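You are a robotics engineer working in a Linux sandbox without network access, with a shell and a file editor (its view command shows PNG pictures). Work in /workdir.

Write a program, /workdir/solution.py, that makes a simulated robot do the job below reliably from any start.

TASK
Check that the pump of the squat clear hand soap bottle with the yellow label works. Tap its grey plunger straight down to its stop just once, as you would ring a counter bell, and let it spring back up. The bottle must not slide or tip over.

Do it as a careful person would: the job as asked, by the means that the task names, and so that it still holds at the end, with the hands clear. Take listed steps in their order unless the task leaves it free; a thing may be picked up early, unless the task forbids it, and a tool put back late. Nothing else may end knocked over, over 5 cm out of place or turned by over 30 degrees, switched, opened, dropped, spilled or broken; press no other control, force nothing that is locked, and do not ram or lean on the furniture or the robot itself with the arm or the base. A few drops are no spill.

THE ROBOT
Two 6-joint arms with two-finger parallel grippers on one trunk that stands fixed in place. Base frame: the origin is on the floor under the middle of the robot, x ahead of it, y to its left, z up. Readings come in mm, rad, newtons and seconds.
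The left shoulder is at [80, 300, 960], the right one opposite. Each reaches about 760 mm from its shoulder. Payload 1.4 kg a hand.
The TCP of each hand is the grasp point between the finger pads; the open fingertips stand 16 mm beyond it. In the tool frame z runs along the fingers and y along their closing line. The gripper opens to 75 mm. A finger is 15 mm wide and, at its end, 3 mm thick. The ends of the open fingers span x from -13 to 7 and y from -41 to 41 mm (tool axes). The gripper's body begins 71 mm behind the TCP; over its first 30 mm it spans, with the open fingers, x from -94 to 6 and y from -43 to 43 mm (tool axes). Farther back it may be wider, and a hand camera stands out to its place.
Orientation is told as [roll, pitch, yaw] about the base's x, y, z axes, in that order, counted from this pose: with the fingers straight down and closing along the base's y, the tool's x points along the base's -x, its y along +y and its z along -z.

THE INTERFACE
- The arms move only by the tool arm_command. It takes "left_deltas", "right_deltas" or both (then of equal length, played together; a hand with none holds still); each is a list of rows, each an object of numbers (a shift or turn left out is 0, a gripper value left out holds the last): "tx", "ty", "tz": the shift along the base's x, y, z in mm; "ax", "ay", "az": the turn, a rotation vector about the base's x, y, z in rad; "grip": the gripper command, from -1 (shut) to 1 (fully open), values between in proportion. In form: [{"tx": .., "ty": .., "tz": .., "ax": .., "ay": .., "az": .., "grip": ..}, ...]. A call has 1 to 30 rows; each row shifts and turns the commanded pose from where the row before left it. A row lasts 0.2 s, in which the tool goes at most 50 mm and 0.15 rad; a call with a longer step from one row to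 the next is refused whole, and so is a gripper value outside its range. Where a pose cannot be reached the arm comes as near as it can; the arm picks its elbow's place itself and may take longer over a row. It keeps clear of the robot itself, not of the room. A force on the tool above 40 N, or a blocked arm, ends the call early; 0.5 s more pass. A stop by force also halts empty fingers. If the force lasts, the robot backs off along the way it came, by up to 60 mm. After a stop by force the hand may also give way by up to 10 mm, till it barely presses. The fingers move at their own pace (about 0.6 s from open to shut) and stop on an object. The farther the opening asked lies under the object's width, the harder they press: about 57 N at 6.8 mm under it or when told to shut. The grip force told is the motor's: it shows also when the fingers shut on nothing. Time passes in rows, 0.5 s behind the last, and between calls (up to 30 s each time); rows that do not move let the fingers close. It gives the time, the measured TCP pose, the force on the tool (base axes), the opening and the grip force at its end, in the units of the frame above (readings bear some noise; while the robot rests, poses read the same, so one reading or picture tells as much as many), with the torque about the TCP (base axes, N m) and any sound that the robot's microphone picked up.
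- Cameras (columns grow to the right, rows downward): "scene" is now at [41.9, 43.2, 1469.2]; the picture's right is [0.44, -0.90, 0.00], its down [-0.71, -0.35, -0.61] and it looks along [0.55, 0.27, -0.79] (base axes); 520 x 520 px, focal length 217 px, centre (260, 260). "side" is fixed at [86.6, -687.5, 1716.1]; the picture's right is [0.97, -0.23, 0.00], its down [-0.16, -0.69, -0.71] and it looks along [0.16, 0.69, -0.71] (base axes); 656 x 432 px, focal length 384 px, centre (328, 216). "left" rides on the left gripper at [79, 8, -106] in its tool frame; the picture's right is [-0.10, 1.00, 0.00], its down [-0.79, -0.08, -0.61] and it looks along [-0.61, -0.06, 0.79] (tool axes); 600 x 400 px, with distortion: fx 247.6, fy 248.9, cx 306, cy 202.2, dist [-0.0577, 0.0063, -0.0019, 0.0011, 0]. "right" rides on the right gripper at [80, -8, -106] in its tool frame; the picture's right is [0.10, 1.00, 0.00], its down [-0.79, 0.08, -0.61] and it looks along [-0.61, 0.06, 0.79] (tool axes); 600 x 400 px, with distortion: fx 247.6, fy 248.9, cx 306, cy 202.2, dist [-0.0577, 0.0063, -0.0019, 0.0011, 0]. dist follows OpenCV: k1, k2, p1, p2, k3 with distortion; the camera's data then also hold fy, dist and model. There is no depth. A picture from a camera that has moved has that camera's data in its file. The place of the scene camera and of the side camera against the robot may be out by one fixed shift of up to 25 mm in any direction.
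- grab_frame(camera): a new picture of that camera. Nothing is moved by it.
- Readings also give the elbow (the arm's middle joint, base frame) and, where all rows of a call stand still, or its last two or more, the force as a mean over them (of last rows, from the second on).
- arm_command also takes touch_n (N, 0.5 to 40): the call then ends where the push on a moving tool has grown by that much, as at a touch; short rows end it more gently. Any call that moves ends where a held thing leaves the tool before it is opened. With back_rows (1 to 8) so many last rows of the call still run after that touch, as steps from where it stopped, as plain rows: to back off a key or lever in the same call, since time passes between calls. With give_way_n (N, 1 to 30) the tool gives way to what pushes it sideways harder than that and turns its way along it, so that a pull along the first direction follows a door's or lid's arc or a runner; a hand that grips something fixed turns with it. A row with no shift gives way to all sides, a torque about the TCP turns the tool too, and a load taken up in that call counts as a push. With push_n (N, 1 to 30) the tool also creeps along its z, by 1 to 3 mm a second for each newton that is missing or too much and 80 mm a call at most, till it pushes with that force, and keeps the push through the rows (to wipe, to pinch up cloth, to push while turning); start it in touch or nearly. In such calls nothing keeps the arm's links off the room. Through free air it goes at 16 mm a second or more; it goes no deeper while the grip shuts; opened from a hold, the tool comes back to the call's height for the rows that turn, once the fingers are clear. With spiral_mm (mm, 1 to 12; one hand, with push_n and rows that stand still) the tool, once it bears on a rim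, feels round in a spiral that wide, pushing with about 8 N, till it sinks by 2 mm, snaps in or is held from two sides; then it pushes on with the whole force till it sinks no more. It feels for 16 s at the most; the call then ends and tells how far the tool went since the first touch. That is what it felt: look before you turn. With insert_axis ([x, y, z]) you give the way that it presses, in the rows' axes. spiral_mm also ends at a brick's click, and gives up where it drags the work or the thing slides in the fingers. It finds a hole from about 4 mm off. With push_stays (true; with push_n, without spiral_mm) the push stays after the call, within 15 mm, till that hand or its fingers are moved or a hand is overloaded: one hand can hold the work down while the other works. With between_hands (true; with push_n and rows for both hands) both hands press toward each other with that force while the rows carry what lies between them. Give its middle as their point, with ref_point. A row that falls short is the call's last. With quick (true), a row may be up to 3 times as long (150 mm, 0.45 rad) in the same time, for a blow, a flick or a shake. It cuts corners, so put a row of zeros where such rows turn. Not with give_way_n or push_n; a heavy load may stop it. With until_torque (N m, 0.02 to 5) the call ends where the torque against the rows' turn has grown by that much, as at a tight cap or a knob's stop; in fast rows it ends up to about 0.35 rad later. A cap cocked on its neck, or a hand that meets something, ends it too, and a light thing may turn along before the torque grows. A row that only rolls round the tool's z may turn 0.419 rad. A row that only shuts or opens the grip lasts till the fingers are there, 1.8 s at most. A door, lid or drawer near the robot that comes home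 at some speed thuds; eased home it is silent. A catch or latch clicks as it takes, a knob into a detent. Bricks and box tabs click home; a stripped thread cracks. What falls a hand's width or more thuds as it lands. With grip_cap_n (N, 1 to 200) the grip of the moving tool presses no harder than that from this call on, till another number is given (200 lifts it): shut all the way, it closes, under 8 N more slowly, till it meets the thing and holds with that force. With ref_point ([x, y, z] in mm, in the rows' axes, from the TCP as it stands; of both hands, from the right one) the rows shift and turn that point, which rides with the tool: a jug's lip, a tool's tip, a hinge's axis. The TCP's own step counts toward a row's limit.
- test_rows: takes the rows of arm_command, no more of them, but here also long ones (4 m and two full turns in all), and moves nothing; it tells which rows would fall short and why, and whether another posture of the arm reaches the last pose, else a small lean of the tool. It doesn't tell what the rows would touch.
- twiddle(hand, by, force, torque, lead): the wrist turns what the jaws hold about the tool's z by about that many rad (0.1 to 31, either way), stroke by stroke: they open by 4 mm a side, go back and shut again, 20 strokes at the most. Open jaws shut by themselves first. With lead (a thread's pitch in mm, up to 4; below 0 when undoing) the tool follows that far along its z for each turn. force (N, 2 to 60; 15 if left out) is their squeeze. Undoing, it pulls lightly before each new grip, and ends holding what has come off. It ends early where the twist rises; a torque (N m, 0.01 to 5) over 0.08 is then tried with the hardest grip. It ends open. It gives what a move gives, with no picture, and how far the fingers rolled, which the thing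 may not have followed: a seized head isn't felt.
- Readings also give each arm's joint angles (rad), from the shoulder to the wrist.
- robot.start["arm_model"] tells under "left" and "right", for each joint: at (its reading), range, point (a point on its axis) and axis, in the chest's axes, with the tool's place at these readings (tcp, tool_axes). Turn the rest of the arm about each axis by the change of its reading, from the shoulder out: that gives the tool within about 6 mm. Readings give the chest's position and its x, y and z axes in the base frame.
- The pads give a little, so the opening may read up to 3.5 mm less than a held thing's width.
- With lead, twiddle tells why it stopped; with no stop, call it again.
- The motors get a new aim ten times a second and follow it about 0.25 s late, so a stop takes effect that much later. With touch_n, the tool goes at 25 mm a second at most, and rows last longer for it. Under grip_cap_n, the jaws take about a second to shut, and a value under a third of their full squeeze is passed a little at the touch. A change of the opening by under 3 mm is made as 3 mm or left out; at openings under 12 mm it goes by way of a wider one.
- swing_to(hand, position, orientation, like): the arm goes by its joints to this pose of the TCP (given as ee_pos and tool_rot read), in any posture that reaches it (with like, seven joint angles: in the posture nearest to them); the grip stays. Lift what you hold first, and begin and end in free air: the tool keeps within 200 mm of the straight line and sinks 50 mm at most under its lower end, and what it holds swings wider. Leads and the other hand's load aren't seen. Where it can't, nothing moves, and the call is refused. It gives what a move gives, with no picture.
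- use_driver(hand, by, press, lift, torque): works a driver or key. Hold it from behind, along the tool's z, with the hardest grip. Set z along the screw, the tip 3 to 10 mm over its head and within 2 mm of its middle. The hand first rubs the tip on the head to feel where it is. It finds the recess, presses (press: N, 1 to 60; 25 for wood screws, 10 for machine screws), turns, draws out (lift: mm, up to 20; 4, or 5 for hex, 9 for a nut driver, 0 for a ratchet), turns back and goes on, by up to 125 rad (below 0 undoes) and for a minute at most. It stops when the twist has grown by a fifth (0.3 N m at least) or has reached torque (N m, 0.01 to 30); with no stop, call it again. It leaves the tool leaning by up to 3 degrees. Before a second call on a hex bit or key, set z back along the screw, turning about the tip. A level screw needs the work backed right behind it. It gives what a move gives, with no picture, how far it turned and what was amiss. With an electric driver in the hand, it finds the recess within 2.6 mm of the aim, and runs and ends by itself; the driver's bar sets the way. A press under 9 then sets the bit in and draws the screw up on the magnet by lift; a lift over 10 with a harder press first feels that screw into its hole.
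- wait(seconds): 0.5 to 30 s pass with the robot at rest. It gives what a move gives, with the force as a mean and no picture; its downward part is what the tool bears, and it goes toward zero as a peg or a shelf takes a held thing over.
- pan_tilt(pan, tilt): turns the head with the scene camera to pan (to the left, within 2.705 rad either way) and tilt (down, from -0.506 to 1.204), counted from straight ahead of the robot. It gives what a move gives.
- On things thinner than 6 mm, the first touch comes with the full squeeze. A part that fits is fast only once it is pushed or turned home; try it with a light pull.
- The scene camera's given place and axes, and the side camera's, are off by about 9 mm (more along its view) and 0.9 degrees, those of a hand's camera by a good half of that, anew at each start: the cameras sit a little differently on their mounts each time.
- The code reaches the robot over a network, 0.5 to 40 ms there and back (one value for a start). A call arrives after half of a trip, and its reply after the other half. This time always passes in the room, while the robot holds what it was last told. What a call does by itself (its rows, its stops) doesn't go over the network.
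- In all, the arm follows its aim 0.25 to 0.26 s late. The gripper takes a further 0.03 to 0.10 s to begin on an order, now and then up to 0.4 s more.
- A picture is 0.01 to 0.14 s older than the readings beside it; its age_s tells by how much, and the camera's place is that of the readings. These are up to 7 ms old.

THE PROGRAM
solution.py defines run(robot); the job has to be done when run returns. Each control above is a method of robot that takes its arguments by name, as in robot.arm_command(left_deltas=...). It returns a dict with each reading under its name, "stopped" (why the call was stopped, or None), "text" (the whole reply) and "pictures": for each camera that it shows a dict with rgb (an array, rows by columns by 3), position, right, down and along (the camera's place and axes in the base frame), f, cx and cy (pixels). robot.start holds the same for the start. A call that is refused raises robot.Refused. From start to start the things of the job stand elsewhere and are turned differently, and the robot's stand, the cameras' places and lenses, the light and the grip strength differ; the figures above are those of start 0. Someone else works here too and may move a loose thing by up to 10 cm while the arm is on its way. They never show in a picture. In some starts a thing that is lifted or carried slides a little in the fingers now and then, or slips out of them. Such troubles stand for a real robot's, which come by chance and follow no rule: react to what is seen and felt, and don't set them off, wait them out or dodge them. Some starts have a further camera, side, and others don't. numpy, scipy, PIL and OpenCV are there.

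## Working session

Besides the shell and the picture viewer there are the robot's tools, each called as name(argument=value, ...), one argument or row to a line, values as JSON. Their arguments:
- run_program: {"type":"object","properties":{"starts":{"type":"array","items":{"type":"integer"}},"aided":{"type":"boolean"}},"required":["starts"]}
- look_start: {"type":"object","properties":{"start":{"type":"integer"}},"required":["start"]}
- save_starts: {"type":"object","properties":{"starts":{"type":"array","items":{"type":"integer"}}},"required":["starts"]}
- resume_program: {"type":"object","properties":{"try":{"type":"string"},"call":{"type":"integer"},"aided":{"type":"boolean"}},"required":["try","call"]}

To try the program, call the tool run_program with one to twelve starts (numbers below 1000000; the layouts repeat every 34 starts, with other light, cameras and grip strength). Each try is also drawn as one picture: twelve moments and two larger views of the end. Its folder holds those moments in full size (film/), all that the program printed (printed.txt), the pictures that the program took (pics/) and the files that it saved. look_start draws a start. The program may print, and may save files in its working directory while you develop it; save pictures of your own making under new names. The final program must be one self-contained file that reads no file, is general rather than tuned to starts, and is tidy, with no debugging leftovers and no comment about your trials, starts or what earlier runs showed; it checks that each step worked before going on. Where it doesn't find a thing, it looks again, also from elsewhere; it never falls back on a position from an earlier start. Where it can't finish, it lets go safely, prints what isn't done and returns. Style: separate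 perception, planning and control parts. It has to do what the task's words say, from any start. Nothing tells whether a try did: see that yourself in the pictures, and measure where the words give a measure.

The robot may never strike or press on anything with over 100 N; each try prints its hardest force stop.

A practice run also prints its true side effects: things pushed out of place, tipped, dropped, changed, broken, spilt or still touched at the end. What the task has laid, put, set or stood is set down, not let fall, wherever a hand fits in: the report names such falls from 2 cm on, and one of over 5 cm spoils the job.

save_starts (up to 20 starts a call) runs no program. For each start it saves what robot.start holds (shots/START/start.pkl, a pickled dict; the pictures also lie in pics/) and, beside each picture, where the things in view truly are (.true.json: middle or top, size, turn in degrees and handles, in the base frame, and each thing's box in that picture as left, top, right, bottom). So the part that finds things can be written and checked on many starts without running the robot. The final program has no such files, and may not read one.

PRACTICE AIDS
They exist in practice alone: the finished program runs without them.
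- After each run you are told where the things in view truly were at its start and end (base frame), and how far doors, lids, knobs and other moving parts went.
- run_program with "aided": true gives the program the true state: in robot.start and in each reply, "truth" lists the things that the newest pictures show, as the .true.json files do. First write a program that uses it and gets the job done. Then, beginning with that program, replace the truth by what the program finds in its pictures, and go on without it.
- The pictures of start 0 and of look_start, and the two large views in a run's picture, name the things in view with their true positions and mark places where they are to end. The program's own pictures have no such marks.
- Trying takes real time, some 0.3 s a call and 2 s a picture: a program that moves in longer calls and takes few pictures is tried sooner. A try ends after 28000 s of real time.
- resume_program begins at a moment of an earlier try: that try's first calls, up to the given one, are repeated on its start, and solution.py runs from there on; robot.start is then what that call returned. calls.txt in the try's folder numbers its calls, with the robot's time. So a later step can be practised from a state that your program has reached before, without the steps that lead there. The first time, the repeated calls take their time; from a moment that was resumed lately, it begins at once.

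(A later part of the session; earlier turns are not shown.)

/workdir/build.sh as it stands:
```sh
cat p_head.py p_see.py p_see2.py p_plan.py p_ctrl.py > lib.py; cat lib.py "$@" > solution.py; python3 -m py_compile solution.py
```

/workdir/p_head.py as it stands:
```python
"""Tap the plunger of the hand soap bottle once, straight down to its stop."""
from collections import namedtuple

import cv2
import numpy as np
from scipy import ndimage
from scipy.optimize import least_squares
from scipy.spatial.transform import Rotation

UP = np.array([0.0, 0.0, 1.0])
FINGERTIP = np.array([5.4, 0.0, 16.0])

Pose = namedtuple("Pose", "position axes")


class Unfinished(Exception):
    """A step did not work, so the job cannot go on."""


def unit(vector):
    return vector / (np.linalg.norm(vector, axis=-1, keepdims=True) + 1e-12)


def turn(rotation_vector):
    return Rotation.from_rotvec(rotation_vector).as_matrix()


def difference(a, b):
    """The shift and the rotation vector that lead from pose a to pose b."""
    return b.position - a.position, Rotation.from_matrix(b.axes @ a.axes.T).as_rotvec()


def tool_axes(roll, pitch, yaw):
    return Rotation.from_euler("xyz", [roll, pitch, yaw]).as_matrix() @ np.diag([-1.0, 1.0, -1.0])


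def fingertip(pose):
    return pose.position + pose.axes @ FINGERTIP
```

```bash
cd /workdir && sh build.sh && wc solution.py && awk 'length>120' solution.py; python3 -m pyflakes solution.py 2>&1 | head; python3 - <<'EOF'
import ast,re,collections
s=open('/workdir/solution.py').read(); t=ast.parse(s)
names=[]
for n in ast.walk(t):
    if isinstance(n,(ast.FunctionDef,ast.ClassDef)): names.append(n.name)
for n in t.body:
    if isinstance(n,ast.Assign):
        for x in ast.walk(n.targets[0]):
            if isinstance(x,ast.Name): names.append(x.id)
print([n for n in names if len(re.findall(r'\b%s\b'%n,s))<2])
print([l for l in s.split('\n') if re.search(r'open\(|pickle|truth|trial|start \d',l)])
EOF
sed -n '/^# -* planning/,/^class Chain/p;/^def choose_approach/,/^def fit_to_reach/p;/^def plan_tap/,/^# -* control/p' solution.py; ls runs | sed 's/.*start//' | sort -n | uniq | tr '\n' ' '; ls shots | sort -n | tr '\n' ' '
```

```text
  810  4652 38948 solution.py
python3.13: No module named pyflakes
[]
[]
# ---------------------------------------------------------------- planning

JOINT_STIFFNESS = np.array([80.0, 80.0, 80.0, 10.0, 10.0, 10.0])   # N m / rad
TAP_DIPS, LOOK_DIP = np.radians([12.0, 8.0]), np.radians(35.0)
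TAP_FORCE, FURTHER_FORCE = 15.0, 4.0
MOST_JOINT_LAG, MOST_PEAK_LEAD = 0.225, 138.0
ARM_MODEL_DOUBT, MOST_OUTWARD_SWING = 6.0, 45.0
LOOK_BACK, LOOK_HEIGHT, LOOK_REACH = 85.0, 55.0, 520.0
# Places of the fingertip: how far beyond the plunger's middle and how far above it.
STAND_OFF, HOVER, BOTTOM, CLEAR = (-52.0, 18.0), (1.0, 18.0), (1.0, -STROKE), (0.0, 28.0)
HOVER_TOLERANCE = np.array([2.2, 2.2, 9.0])

Approach = namedtuple("Approach", "hand heading dip")
Tap = namedtuple("Tap", "blow further least_depth")


class Chain:
def choose_approach(chains, hands, top, present_hand=None):
    """The hand and its heading and dip for the tap, or None if the plunger is out of reach.

    The fingers dip just enough for only their tip to bear, and the wrist is bent sideways: that shortens the
    lever on the wrist's soft pitch joint. The nearer arm, with its forearm on the side of the robot's middle,
    comes first.
    """
    options = []
    for hand, chain in chains.items():
        for dip in TAP_DIPS:
            angles = chain.home
            for bend in np.radians(np.arange(-60, 61, 4)):
                approach = Approach(hand, chain.bearing(top) + chain.outward * bend, dip)
                bottom = chain.solve(approach_pose(approach, top, BOTTOM), angles)
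                if chain.is_easy(bottom):
                    angles = bottom
                    softness = max(np.abs(chain.lag_per_newton(bottom)).max() * TAP_FORCE / MOST_JOINT_LAG, 0.8)
                    cost = (softness + 0.3 * (bend < 0) + 0.03 * (dip < TAP_DIPS[0])
                            + chain.distance(top) / 1000.0 - 0.12 * (hand == present_hand))
                    options.append((cost, approach))
    for _, approach in sorted(options):
        other_hand = next(place for hand, place in hands.items() if hand != approach.hand)
        if can_follow(chains[approach.hand], approach, top, other_hand):
            return approach
    return None


def fit_to_reach(chain, approach, top, angles):
def plan_tap(chain, hover, angles, top):
    """The aims for the tap, from a hover over the plunger's top.

    The soft joints push only as their aims lead them, so the aims run ahead by the lag that the force needs;
    a far-stretched arm gets less, lest it jolt the bottle. A long lead that lasts would count as a blocked arm,
    so each push eases off after its peak. A plunger that is then still down by the eased force's share of its
    stroke was at its stop under the whole force.
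    """
    start = chain.solve(hover, angles)
    bottom = chain.solve(at_height(hover, top[2] - STROKE), angles)
    if start is None or bottom is None:
        raise Unfinished("the stroke is out of the arm's reach")
    lag = chain.lag_per_newton(bottom)
    lead = np.linalg.norm(difference(chain.pose(bottom), chain.pose(bottom + lag))[0])
    lasting_lead = np.interp(lead, (11.0, 14.0), (86.0, 70.0))
    peak_force = min(TAP_FORCE, MOST_PEAK_LEAD / lead)
    eased_force = min(0.8 * peak_force, MOST_JOINT_LAG / np.abs(lag).max(), lasting_lead / lead)
    push = [bottom + force * lag for force in (peak_force, peak_force, eased_force)]
    run_up = [start + part * (push[0] - start) for part in (0.3, 0.7)]
    return Tap(blow=[chain.pose(aim) for aim in run_up + push],
               further=[chain.pose(aim + FURTHER_FORCE * lag) for aim in push],
               least_depth=STROKE * eased_force / peak_force)


# ----------------------------------------------------------------- control
0 1 2 3 4 5 6 7 8 9 10 11 12 13 14 15 16 17 18 19 20 21 22 23 24 25 26 27 28 29 30 31 34 40 41 42 44 47 48 50 53 55 59 65 68 69 70 73 74 75 77 83 86 102 103 104 107 108 111 115 116 120 123 136 142 144 145 151 157 170 176 191 210 225 244 0 1 2 3 4 5 6 7 8 9 10 11 12 13 14 15 16 17 18 19 
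```

```bash
cd /workdir && sed -i 's/^TAP_FORCE, FURTHER_FORCE = 15.0, 4.0$/TAP_FORCE, FURTHER_FORCE = 15.0, 4.0   # N/; s/^MOST_JOINT_LAG, MOST_PEAK_LEAD = 0.225, 138.0$/MOST_JOINT_LAG, MOST_PEAK_LEAD = 0.225, 138.0   # rad, mm/' p_plan.py && sh build.sh && cp solution.py final_v2.py && md5sum solution.py && python3 -c "print([(s,s%34) for s in (32,33,89,93,99,278,401,503,607,709,811,913)])"
```

```text
4d4fb33dd543b2037664f1b1bd89baac  solution.py
[(32, 32), (33, 33), (89, 21), (93, 25), (99, 31), (278, 6), (401, 27), (503, 27), (607, 29), (709, 29), (811, 29), (913, 29)]
```

run_program(
  starts=[32,33,89,93,99,278,401,504,608,714,830,933],
)

```text
start 32: the program ran to its end; ended at 37 s after 42 calls; force stops 0; side effects: none; picture: runs/065_start32/film.png
truly, at the start (base frame, mm): grey hand soap pump middle [677.0, -49.0, 1074.0], slid to -0.0 (shut 0.0, open 12.0); hand soap bottle middle [678.0, -47.0, 980.0], turned -17.0 degrees; utensil drawer middle [557.0, -373.0, 748.0], slid to 0.0 (shut 0.0, open 400.0); odds drawer middle [557.0, 174.0, 748.0], slid to 0.0 (shut 0.0, open 400.0)
truly, at the end (base frame, mm): grey hand soap pump middle [677.0, -49.0, 1074.0], slid to -0.0 (shut 0.0, open 12.0); hand soap bottle middle [678.0, -47.0, 980.0], turned -17.0 degrees; odds drawer middle [557.0, 174.0, 748.0], slid to 0.0 (shut 0.0, open 400.0)
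truly, parts that move: grey hand soap pump slides from 0 (shut) to 12 (open) mm: -0 at the start, -0 to 9.9 on the way, -0 at the end; utensil drawer slides from 0 (shut) to 400 (open) mm: 0 at the start, 0 to 0 on the way, 0 at the end; odds drawer slides from 0 (shut) to 400 (open) mm: 0 at the start, 0 to 0 on the way, 0 at the end
The plunger went down to its stop.
It sprang back up, and the bottle stands where it stood.

start 33: the program ran to its end; ended at 43 s after 55 calls; force stops 0; side effects: none; picture: runs/065_start33/film.png
truly, at the start (base frame, mm): grey hand soap pump middle [487.0, 39.0, 1074.0], slid to -0.0 (shut 0.0, open 12.0); hand soap bottle middle [486.0, 37.0, 980.0], turned 160.0 degrees; utensil drawer middle [507.0, -373.0, 748.0], slid to 0.0 (shut 0.0, open 400.0); odds drawer middle [507.0, 174.0, 748.0], slid to 0.0 (shut 0.0, open 400.0)
truly, at the end (base frame, mm): grey hand soap pump middle [487.0, 39.0, 1074.0], slid to -0.0 (shut 0.0, open 12.0); hand soap bottle middle [486.0, 37.0, 980.0], turned 160.0 degrees; utensil drawer middle [507.0, -373.0, 748.0], slid to 0.0 (shut 0.0, open 400.0)
truly, parts that move: grey hand soap pump slides from 0 (shut) to 12 (open) mm: -0 at the start, -0 to 12 on the way, -0 at the end; utensil drawer slides from 0 (shut) to 400 (open) mm: 0 at the start, 0 to 0 on the way, 0 at the end; odds drawer slides from 0 (shut) to 400 (open) mm: 0 at the start, 0 to 0 on the way, 0 at the end
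The plunger went down to its stop.
It sprang back up, and the bottle stands where it stood.

start 89: the program ran to its end; ended at 36 s after 37 calls; force stops 0; side effects: none; picture: runs/065_start89/film.png
truly, at the start (base frame, mm): grey hand soap pump middle [678.0, 60.0, 1074.0], slid to -0.0 (shut 0.0, open 12.0); hand soap bottle middle [679.0, 62.0, 980.0], turned -13.0 degrees; odds drawer middle [507.0, 174.0, 748.0], slid to 0.0 (shut 0.0, open 400.0); utensil drawer middle [507.0, -373.0, 748.0], slid to 0.0 (shut 0.0, open 400.0)
truly, at the end (base frame, mm): grey hand soap pump middle [678.0, 60.0, 1074.0], slid to -0.0 (shut 0.0, open 12.0); hand soap bottle middle [679.0, 62.0, 980.0], turned -13.0 degrees; utensil drawer middle [507.0, -373.0, 748.0], slid to 0.0 (shut 0.0, open 400.0)
truly, parts that move: grey hand soap pump slides from 0 (shut) to 12 (open) mm: -0 at the start, -0 to 9.4 on the way, -0 at the end; odds drawer slides from 0 (shut) to 400 (open) mm: 0 at the start, 0 to 0 on the way, 0 at the end; utensil drawer slides from 0 (shut) to 400 (open) mm: 0 at the start, 0 to 0 on the way, 0 at the end
The plunger went down to its stop.
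It sprang back up, and the bottle stands where it stood.

start 93: the program ran to its end; ended at 43 s after 53 calls; force stops 0; side effects: none; picture: runs/065_start93/film.png
truly, at the start (base frame, mm): grey hand soap pump middle [683.0, 15.0, 1074.0], slid to -0.0 (shut 0.0, open 12.0); hand soap bottle middle [683.0, 18.0, 980.0], turned 5.0 degrees; utensil drawer middle [557.0, -323.0, 748.0], slid to 0.0 (shut 0.0, open 400.0); odds drawer middle [557.0, 224.0, 748.0], slid to 0.0 (shut 0.0, open 400.0)
truly, at the end (base frame, mm): grey hand soap pump middle [683.0, 16.0, 1074.0], slid to -0.0 (shut 0.0, open 12.0); hand soap bottle middle [683.0, 18.0, 980.0], turned 5.0 degrees; utensil drawer middle [557.0, -323.0, 748.0], slid to 0.0 (shut 0.0, open 400.0)
truly, parts that move: grey hand soap pump slides from 0 (shut) to 12 (open) mm: -0 at the start, -0 to 7.8 on the way, -0 at the end; utensil drawer slides from 0 (shut) to 400 (open) mm: 0 at the start, 0 to 0 on the way, 0 at the end; odds drawer slides from 0 (shut) to 400 (open) mm: 0 at the start, 0 to 0 on the way, 0 at the end
The plunger went down to its stop.
It sprang back up, and the bottle stands where it stood.

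start 99: the program ran to its end; ended at 54 s after 66 calls; force stops 0; side effects: none; picture: runs/065_start99/film.png
truly, at the start (base frame, mm): grey hand soap pump middle [671.0, -38.0, 1074.0], slid to -0.0 (shut 0.0, open 12.0); hand soap bottle middle [673.0, -39.0, 980.0], turned -111.0 degrees; utensil drawer middle [557.0, -373.0, 748.0], slid to 0.0 (shut 0.0, open 400.0); odds drawer middle [557.0, 174.0, 748.0], slid to 0.0 (shut 0.0, open 400.0)
truly, at the end (base frame, mm): grey hand soap pump middle [671.0, -38.0, 1074.0], slid to -0.0 (shut 0.0, open 12.0); hand soap bottle middle [673.0, -39.0, 980.0], turned -111.0 degrees; odds drawer middle [557.0, 174.0, 748.0], slid to 0.0 (shut 0.0, open 400.0)
truly, parts that move: grey hand soap pump slides from 0 (shut) to 12 (open) mm: -0 at the start, -0 to 9.7 on the way, -0 at the end; utensil drawer slides from 0 (shut) to 400 (open) mm: 0 at the start, 0 to 0 on the way, 0 at the end; odds drawer slides from 0 (shut) to 400 (open) mm: 0 at the start, 0 to 0 on the way, 0 at the end
The plunger went down to its stop.
It sprang back up, and the bottle stands where it stood.

start 278: the program ran to its end; ended at 34 s after 35 calls; force stops 0; side effects: none; picture: runs/065_start278/film.png
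truly, at the start (base frame, mm): grey hand soap pump middle [643.0, 19.0, 1074.0], slid to -0.0 (shut 0.0, open 12.0); hand soap bottle middle [645.0, 20.0, 980.0], turned -76.0 degrees; odds drawer middle [507.0, 174.0, 748.0], slid to 0.0 (shut 0.0, open 400.0); utensil drawer middle [507.0, -373.0, 748.0], slid to 0.0 (shut 0.0, open 400.0)
truly, at the end (base frame, mm): grey hand soap pump middle [643.0, 19.0, 1074.0], slid to -0.0 (shut 0.0, open 12.0); hand soap bottle middle [645.0, 20.0, 980.0], turned -76.0 degrees; utensil drawer middle [507.0, -373.0, 748.0], slid to 0.0 (shut 0.0, open 400.0)
truly, parts that move: grey hand soap pump slides from 0 (shut) to 12 (open) mm: -0 at the start, -0 to 11.2 on the way, -0 at the end; odds drawer slides from 0 (shut) to 400 (open) mm: 0 at the start, 0 to 0 on the way, 0 at the end; utensil drawer slides from 0 (shut) to 400 (open) mm: 0 at the start, 0 to 0 on the way, 0 at the end
The plunger went down to its stop.
It sprang back up, and the bottle stands where it stood.

start 401: the program ran to its end; ended at 30 s after 29 calls; force stops 0; side effects: none; picture: runs/065_start401/film.png
truly, at the start (base frame, mm): grey hand soap pump middle [470.0, 62.0, 1074.0], slid to -0.0 (shut 0.0, open 12.0); hand soap bottle middle [472.0, 63.0, 980.0], turned -76.0 degrees; utensil drawer middle [557.0, -373.0, 748.0], slid to 0.0 (shut 0.0, open 400.0); odds drawer middle [557.0, 174.0, 748.0], slid to 0.0 (shut 0.0, open 400.0)
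truly, at the end (base frame, mm): grey hand soap pump middle [470.0, 62.0, 1074.0], slid to -0.0 (shut 0.0, open 12.0); hand soap bottle middle [472.0, 63.0, 980.0], turned -76.0 degrees; utensil drawer middle [557.0, -373.0, 748.0], slid to 0.0 (shut 0.0, open 400.0)
truly, parts that move: grey hand soap pump slides from 0 (shut) to 12 (open) mm: -0 at the start, -0 to 12 on the way, -0 at the end; utensil drawer slides from 0 (shut) to 400 (open) mm: 0 at the start, 0 to 0 on the way, 0 at the end; odds drawer slides from 0 (shut) to 400 (open) mm: 0 at the start, 0 to 0 on the way, 0 at the end
The plunger went down to its stop.
It sprang back up, and the bottle stands where it stood.

start 504: the program ran to its end; ended at 34 s after 32 calls; force stops 0; side effects: none; picture: runs/065_start504/film.png
truly, at the start (base frame, mm): grey hand soap pump middle [522.0, -66.0, 1074.0], slid to -0.0 (shut 0.0, open 12.0); hand soap bottle middle [521.0, -68.0, 980.0], turned 158.0 degrees; odds drawer middle [507.0, 174.0, 748.0], slid to 0.0 (shut 0.0, open 400.0); utensil drawer middle [507.0, -373.0, 748.0], slid to 0.0 (shut 0.0, open 400.0)
truly, at the end (base frame, mm): grey hand soap pump middle [522.0, -66.0, 1074.0], slid to -0.0 (shut 0.0, open 12.0); hand soap bottle middle [521.0, -68.0, 980.0], turned 158.0 degrees; odds drawer middle [507.0, 174.0, 748.0], slid to 0.0 (shut 0.0, open 400.0)
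truly, parts that move: grey hand soap pump slides from 0 (shut) to 12 (open) mm: -0 at the start, -0 to 12 on the way, -0 at the end; odds drawer slides from 0 (shut) to 400 (open) mm: 0 at the start, 0 to 0 on the way, 0 at the end; utensil drawer slides from 0 (shut) to 400 (open) mm: 0 at the start, 0 to 0 on the way, 0 at the end
The plunger went down to its stop.
It sprang back up, and the bottle stands where it stood.

start 608: the program ran to its end; ended at 32 s after 34 calls; force stops 0; side effects: none; picture: runs/065_start608/film.png
truly, at the start (base frame, mm): grey hand soap pump middle [457.0, 52.0, 1074.0], slid to -0.0 (shut 0.0, open 12.0); hand soap bottle middle [455.0, 53.0, 980.0], turned 55.0 degrees; utensil drawer middle [557.0, -373.0, 748.0], slid to 0.0 (shut 0.0, open 400.0); odds drawer middle [557.0, 174.0, 748.0], slid to 0.0 (shut 0.0, open 400.0)
truly, at the end (base frame, mm): grey hand soap pump middle [457.0, 52.0, 1074.0], slid to -0.0 (shut 0.0, open 12.0); hand soap bottle middle [455.0, 53.0, 980.0], turned 55.0 degrees; utensil drawer middle [557.0, -373.0, 748.0], slid to 0.0 (shut 0.0, open 400.0)
truly, parts that move: grey hand soap pump slides from 0 (shut) to 12 (open) mm: -0 at the start, -0 to 12 on the way, -0 at the end; utensil drawer slides from 0 (shut) to 400 (open) mm: 0 at the start, 0 to 0 on the way, 0 at the end; odds drawer slides from 0 (shut) to 400 (open) mm: 0 at the start, 0 to 0 on the way, 0 at the end
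The plunger went down to its stop.
It sprang back up, and the bottle stands where it stood.

start 714: the program ran to its end; ended at 44 s after 43 calls; force stops 0; side effects: none; picture: runs/065_start714/film.png
truly, at the start (base frame, mm): grey hand soap pump middle [380.0, 193.0, 1074.0], slid to -0.0 (shut 0.0, open 12.0); hand soap bottle middle [378.0, 192.0, 980.0], turned 113.0 degrees; odds drawer middle [507.0, 174.0, 748.0], slid to 0.0 (shut 0.0, open 400.0); utensil drawer middle [507.0, -373.0, 748.0], slid to 0.0 (shut 0.0, open 400.0)
truly, at the end (base frame, mm): grey hand soap pump middle [380.0, 193.0, 1074.0], slid to -0.0 (shut 0.0, open 12.0); hand soap bottle middle [378.0, 192.0, 980.0], turned 112.0 degrees; odds drawer middle [507.0, 174.0, 748.0], slid to 0.0 (shut 0.0, open 400.0)
truly, parts that move: grey hand soap pump slides from 0 (shut) to 12 (open) mm: -0 at the start, -0 to 12 on the way, -0 at the end; odds drawer slides from 0 (shut) to 400 (open) mm: 0 at the start, 0 to 0 on the way, 0 at the end; utensil drawer slides from 0 (shut) to 400 (open) mm: 0 at the start, 0 to 0 on the way, 0 at the end
The plunger went down to its stop.
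It sprang back up, and the bottle stands where it stood.

start 830: the program ran to its end; ended at 37 s after 32 calls; force stops 0; side effects: none; picture: runs/065_start830/film.png
truly, at the start (base frame, mm): grey hand soap pump middle [615.0, -7.0, 1074.0], slid to -0.0 (shut 0.0, open 12.0); hand soap bottle middle [615.0, -9.0, 980.0], turned 173.0 degrees; odds drawer middle [507.0, 174.0, 748.0], slid to 0.0 (shut 0.0, open 400.0); utensil drawer middle [507.0, -373.0, 748.0], slid to 0.0 (shut 0.0, open 400.0)
truly, at the end (base frame, mm): grey hand soap pump middle [615.0, -7.0, 1074.0], slid to -0.0 (shut 0.0, open 12.0); hand soap bottle middle [615.0, -9.0, 980.0], turned 172.0 degrees; odds drawer middle [507.0, 174.0, 748.0], slid to 0.0 (shut 0.0, open 400.0)
truly, parts that move: grey hand soap pump slides from 0 (shut) to 12 (open) mm: -0 at the start, -0 to 12 on the way, -0 at the end; odds drawer slides from 0 (shut) to 400 (open) mm: 0 at the start, 0 to 0 on the way, 0 at the end; utensil drawer slides from 0 (shut) to 400 (open) mm: 0 at the start, 0 to 0 on the way, 0 at the end
The plunger went down to its stop.
It sprang back up, and the bottle stands where it stood.

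start 933: the program ran to its end; ended at 33 s after 32 calls; force stops 0; side effects: none; picture: runs/065_start933/film.png
truly, at the start (base frame, mm): grey hand soap pump middle [621.0, 92.0, 1074.0], slid to -0.0 (shut 0.0, open 12.0); hand soap bottle middle [621.0, 90.0, 980.0], turned -171.0 degrees; odds drawer middle [507.0, 174.0, 748.0], slid to 0.0 (shut 0.0, open 400.0); utensil drawer middle [507.0, -373.0, 748.0], slid to 0.0 (shut 0.0, open 400.0)
truly, at the end (base frame, mm): grey hand soap pump middle [621.0, 93.0, 1074.0], slid to -0.0 (shut 0.0, open 12.0); hand soap bottle middle [621.0, 90.0, 980.0], turned -171.0 degrees; utensil drawer middle [507.0, -373.0, 748.0], slid to 0.0 (shut 0.0, open 400.0)
truly, parts that move: grey hand soap pump slides from 0 (shut) to 12 (open) mm: -0 at the start, -0 to 12 on the way, -0 at the end; odds drawer slides from 0 (shut) to 400 (open) mm: 0 at the start, 0 to 0 on the way, 0 at the end; utensil drawer slides from 0 (shut) to 400 (open) mm: 0 at the start, 0 to 0 on the way, 0 at the end
The plunger went down to its stop.
It sprang back up, and the bottle stands where it stood.
```

View /workdir/runs/065_start32/film.png

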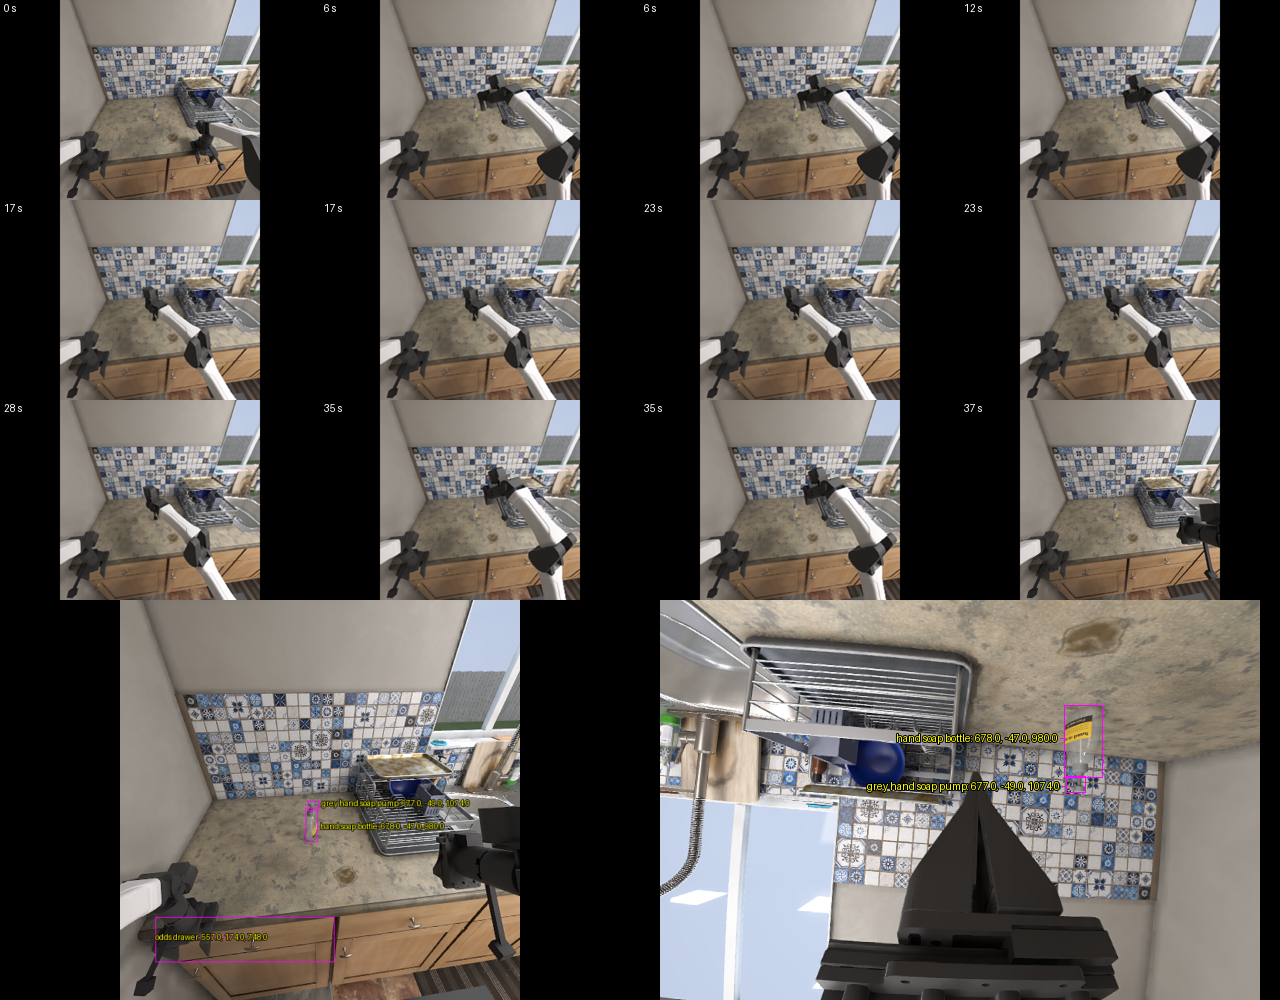

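View /workdir/runs/065_start33/film.png

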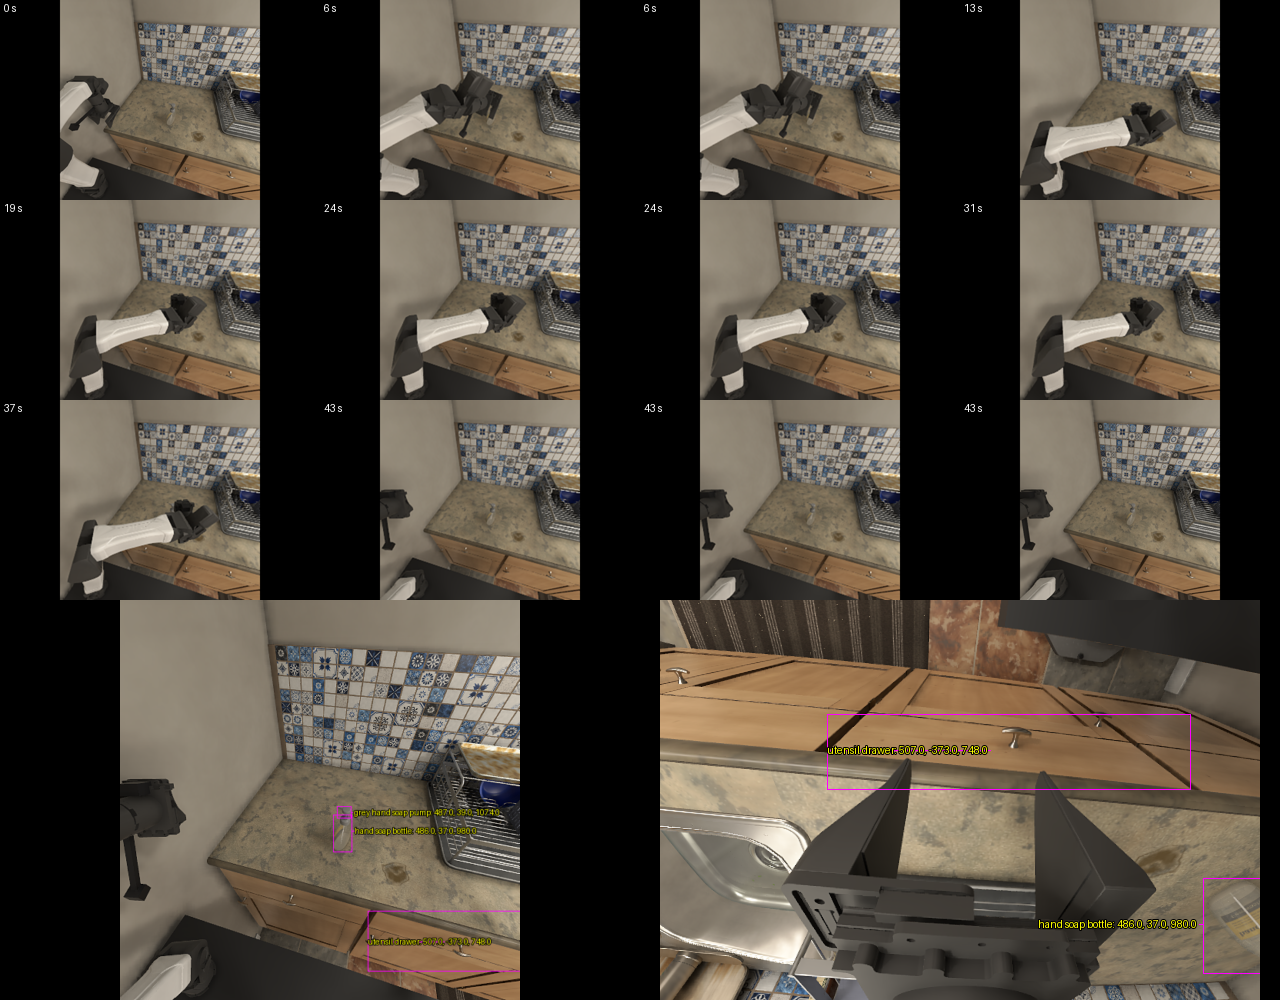

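```bash
cd /workdir && cat x1.py && sh build.sh x0.py x1.py
```

```text
GAP=18; TOL=HOVER_TOLERANCE
def tap(self): kicks2(self,15,real_blow,'new')
PumpCheck.tap=tap
```

run_program(
  starts=[32,89,93,99,278,401],
  aided=true,
)

```text
start 32: the program ran to its end; ended at 86 s after 85 calls; force stops 0; side effects: spilled 23 ml or g; something was spilt; picture: runs/066_start32/film.png
truly, at the start (base frame, mm): grey hand soap pump middle [677.0, -49.0, 1074.0], slid to -0.0 (shut 0.0, open 12.0); hand soap bottle middle [678.0, -47.0, 980.0], turned -17.0 degrees; utensil drawer middle [557.0, -373.0, 748.0], slid to 0.0 (shut 0.0, open 400.0); odds drawer middle [557.0, 174.0, 748.0], slid to 0.0 (shut 0.0, open 400.0)
truly, at the end (base frame, mm): grey hand soap pump middle [677.0, -50.0, 1074.0], slid to -0.0 (shut 0.0, open 12.0); hand soap bottle middle [678.0, -47.0, 980.0], turned -17.0 degrees; odds drawer middle [557.0, 174.0, 748.0], slid to 0.0 (shut 0.0, open 400.0)
truly, parts that move: grey hand soap pump slides from 0 (shut) to 12 (open) mm: -0 at the start, -0 to 10.3 on the way, -0 at the end; utensil drawer slides from 0 (shut) to 400 (open) mm: 0 at the start, 0 to 0 on the way, 0 at the end; odds drawer slides from 0 (shut) to 400 (open) mm: 0 at the start, 0 to 0 on the way, 0 at the end
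new r r664 dip8 bend31 str0.968 n15 stops0 held [ 9.   9.   9.4 10.3] nudges [2 4 3 3 2 1] d [  0.4   0.5 -31.9] [1.6 1.5 5.7] 
Not done: end

start 89: the program ran to its end; ended at 72 s after 70 calls; force stops 0; side effects: spilled 22 ml or g; something was spilt; picture: runs/066_start89/film.png
truly, at the start (base frame, mm): grey hand soap pump middle [678.0, 60.0, 1074.0], slid to -0.0 (shut 0.0, open 12.0); hand soap bottle middle [679.0, 62.0, 980.0], turned -13.0 degrees; odds drawer middle [507.0, 174.0, 748.0], slid to 0.0 (shut 0.0, open 400.0); utensil drawer middle [507.0, -373.0, 748.0], slid to 0.0 (shut 0.0, open 400.0)
truly, at the end (base frame, mm): grey hand soap pump middle [678.0, 60.0, 1074.0], slid to -0.0 (shut 0.0, open 12.0); hand soap bottle middle [679.0, 62.0, 980.0], turned -13.0 degrees; utensil drawer middle [507.0, -373.0, 748.0], slid to 0.0 (shut 0.0, open 400.0)
truly, parts that move: grey hand soap pump slides from 0 (shut) to 12 (open) mm: -0 at the start, -0 to 10.9 on the way, -0 at the end; odds drawer slides from 0 (shut) to 400 (open) mm: 0 at the start, 0 to 0 on the way, 0 at the end; utensil drawer slides from 0 (shut) to 400 (open) mm: 0 at the start, 0 to 0 on the way, 0 at the end
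new l r663 dip8 bend31 str0.953 n15 stops0 held [ 8.8  8.9  9.3 10.9] nudges [7 3 5] d [  0.3  -0.8 -31.5] [0.7 0.8 5.6] 
Not done: end

start 93: the program ran to its end; ended at 95 s after 116 calls; force stops 0; side effects: spilled 23 ml or g; something was spilt; picture: runs/066_start93/film.png
truly, at the start (base frame, mm): grey hand soap pump middle [683.0, 15.0, 1074.0], slid to -0.0 (shut 0.0, open 12.0); hand soap bottle middle [683.0, 18.0, 980.0], turned 5.0 degrees; utensil drawer middle [557.0, -323.0, 748.0], slid to 0.0 (shut 0.0, open 400.0); odds drawer middle [557.0, 224.0, 748.0], slid to 0.0 (shut 0.0, open 400.0)
truly, at the end (base frame, mm): grey hand soap pump middle [684.0, 15.0, 1074.0], slid to -0.0 (shut 0.0, open 12.0); hand soap bottle middle [684.0, 18.0, 980.0], turned 5.0 degrees; utensil drawer middle [557.0, -323.0, 748.0], slid to 0.0 (shut 0.0, open 400.0)
truly, parts that move: grey hand soap pump slides from 0 (shut) to 12 (open) mm: -0 at the start, -0 to 10 on the way, -0 at the end; utensil drawer slides from 0 (shut) to 400 (open) mm: 0 at the start, 0 to 0 on the way, 0 at the end; odds drawer slides from 0 (shut) to 400 (open) mm: 0 at the start, 0 to 0 on the way, 0 at the end
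new l r690 dip8 bend26 str0.976 n15 stops0 held [ 7.6  7.8  8.  10. ] nudges [5 1 6 1 1 0 0 0 1] d [  0.8  -0.6 -30.7] [1.  0.9 3.5] 
Not done: end

start 99: the program ran to its end; ended at 78 s after 80 calls; force stops 0; side effects: spilled 23 ml or g; something was spilt; picture: runs/066_start99/film.png
truly, at the start (base frame, mm): grey hand soap pump middle [671.0, -38.0, 1074.0], slid to -0.0 (shut 0.0, open 12.0); hand soap bottle middle [673.0, -39.0, 980.0], turned -111.0 degrees; utensil drawer middle [557.0, -373.0, 748.0], slid to 0.0 (shut 0.0, open 400.0); odds drawer middle [557.0, 174.0, 748.0], slid to 0.0 (shut 0.0, open 400.0)
truly, at the end (base frame, mm): grey hand soap pump middle [670.0, -38.0, 1074.0], slid to -0.0 (shut 0.0, open 12.0); hand soap bottle middle [673.0, -39.0, 980.0], turned -111.0 degrees; odds drawer middle [557.0, 174.0, 748.0], slid to 0.0 (shut 0.0, open 400.0)
truly, parts that move: grey hand soap pump slides from 0 (shut) to 12 (open) mm: -0 at the start, -0 to 10.4 on the way, -0 at the end; utensil drawer slides from 0 (shut) to 400 (open) mm: 0 at the start, 0 to 0 on the way, 0 at the end; odds drawer slides from 0 (shut) to 400 (open) mm: 0 at the start, 0 to 0 on the way, 0 at the end
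new r r666 dip8 bend31 str0.966 n15 stops0 held [ 8.1  8.6  9.4 10.4] nudges [5 6 3 1] d [ -0.4  -0.8 -33.5] [0.8 0.7 4.7] 
Not done: end

start 278: the program ran to its end; ended at 72 s after 70 calls; force stops 0; side effects: spilled 22 ml or g; something was spilt; picture: runs/066_start278/film.png
truly, at the start (base frame, mm): grey hand soap pump middle [643.0, 19.0, 1074.0], slid to -0.0 (shut 0.0, open 12.0); hand soap bottle middle [645.0, 20.0, 980.0], turned -76.0 degrees; odds drawer middle [507.0, 174.0, 748.0], slid to 0.0 (shut 0.0, open 400.0); utensil drawer middle [507.0, -373.0, 748.0], slid to 0.0 (shut 0.0, open 400.0)
truly, at the end (base frame, mm): grey hand soap pump middle [643.0, 19.0, 1074.0], slid to -0.0 (shut 0.0, open 12.0); hand soap bottle middle [645.0, 20.0, 980.0], turned -75.0 degrees; utensil drawer middle [507.0, -373.0, 748.0], slid to 0.0 (shut 0.0, open 400.0)
truly, parts that move: grey hand soap pump slides from 0 (shut) to 12 (open) mm: -0 at the start, -0 to 12 on the way, -0 at the end; odds drawer slides from 0 (shut) to 400 (open) mm: 0 at the start, 0 to 0 on the way, 0 at the end; utensil drawer slides from 0 (shut) to 400 (open) mm: 0 at the start, 0 to 0 on the way, 0 at the end
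new l r652 dip8 bend40 str0.965 n15 stops0 held [ 9.9 10.3 11.  12. ] nudges [8 3 4] d [  0.5  -1.3 -33.2] [1.2 0.5 5.9] 
Not done: end

start 401: the program ran to its end; ended at 64 s after 60 calls; force stops 0; side effects: spilled 22 ml or g; something was spilt; picture: runs/066_start401/film.png
truly, at the start (base frame, mm): grey hand soap pump middle [470.0, 62.0, 1074.0], slid to -0.0 (shut 0.0, open 12.0); hand soap bottle middle [472.0, 63.0, 980.0], turned -76.0 degrees; utensil drawer middle [557.0, -373.0, 748.0], slid to 0.0 (shut 0.0, open 400.0); odds drawer middle [557.0, 174.0, 748.0], slid to 0.0 (shut 0.0, open 400.0)
truly, at the end (base frame, mm): grey hand soap pump middle [470.0, 62.0, 1074.0], slid to -0.0 (shut 0.0, open 12.0); hand soap bottle middle [472.0, 63.0, 980.0], turned -75.0 degrees; utensil drawer middle [557.0, -373.0, 748.0], slid to 0.0 (shut 0.0, open 400.0)
truly, parts that move: grey hand soap pump slides from 0 (shut) to 12 (open) mm: -0 at the start, -0 to 12 on the way, -0 at the end; utensil drawer slides from 0 (shut) to 400 (open) mm: 0 at the start, 0 to 0 on the way, 0 at the end; odds drawer slides from 0 (shut) to 400 (open) mm: 0 at the start, 0 to 0 on the way, 0 at the end
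new l r477 dip12 bend52 str0.788 n15 stops0 held [12. 12. 12. 12.] nudges [9 6] d [ -0.9  -2.1 -36.1] [0.7 0.9 4.2] 
Not done: end
```

```bash
cd /workdir && sh build.sh && cmp solution.py final_v2.py && md5sum solution.py && python3 -c "
import random; r=random.SystemRandom(); s=[r.randrange(1000,1000000) for _ in range(12)]; print(s,[x%34 for x in s])"
```

```text
4d4fb33dd543b2037664f1b1bd89baac  solution.py
[176415, 220830, 808730, 749674, 357903, 300591, 915887, 224054, 266589, 380038, 812739, 640339] [23, 0, 6, 8, 19, 31, 29, 28, 29, 20, 3, 17]
```

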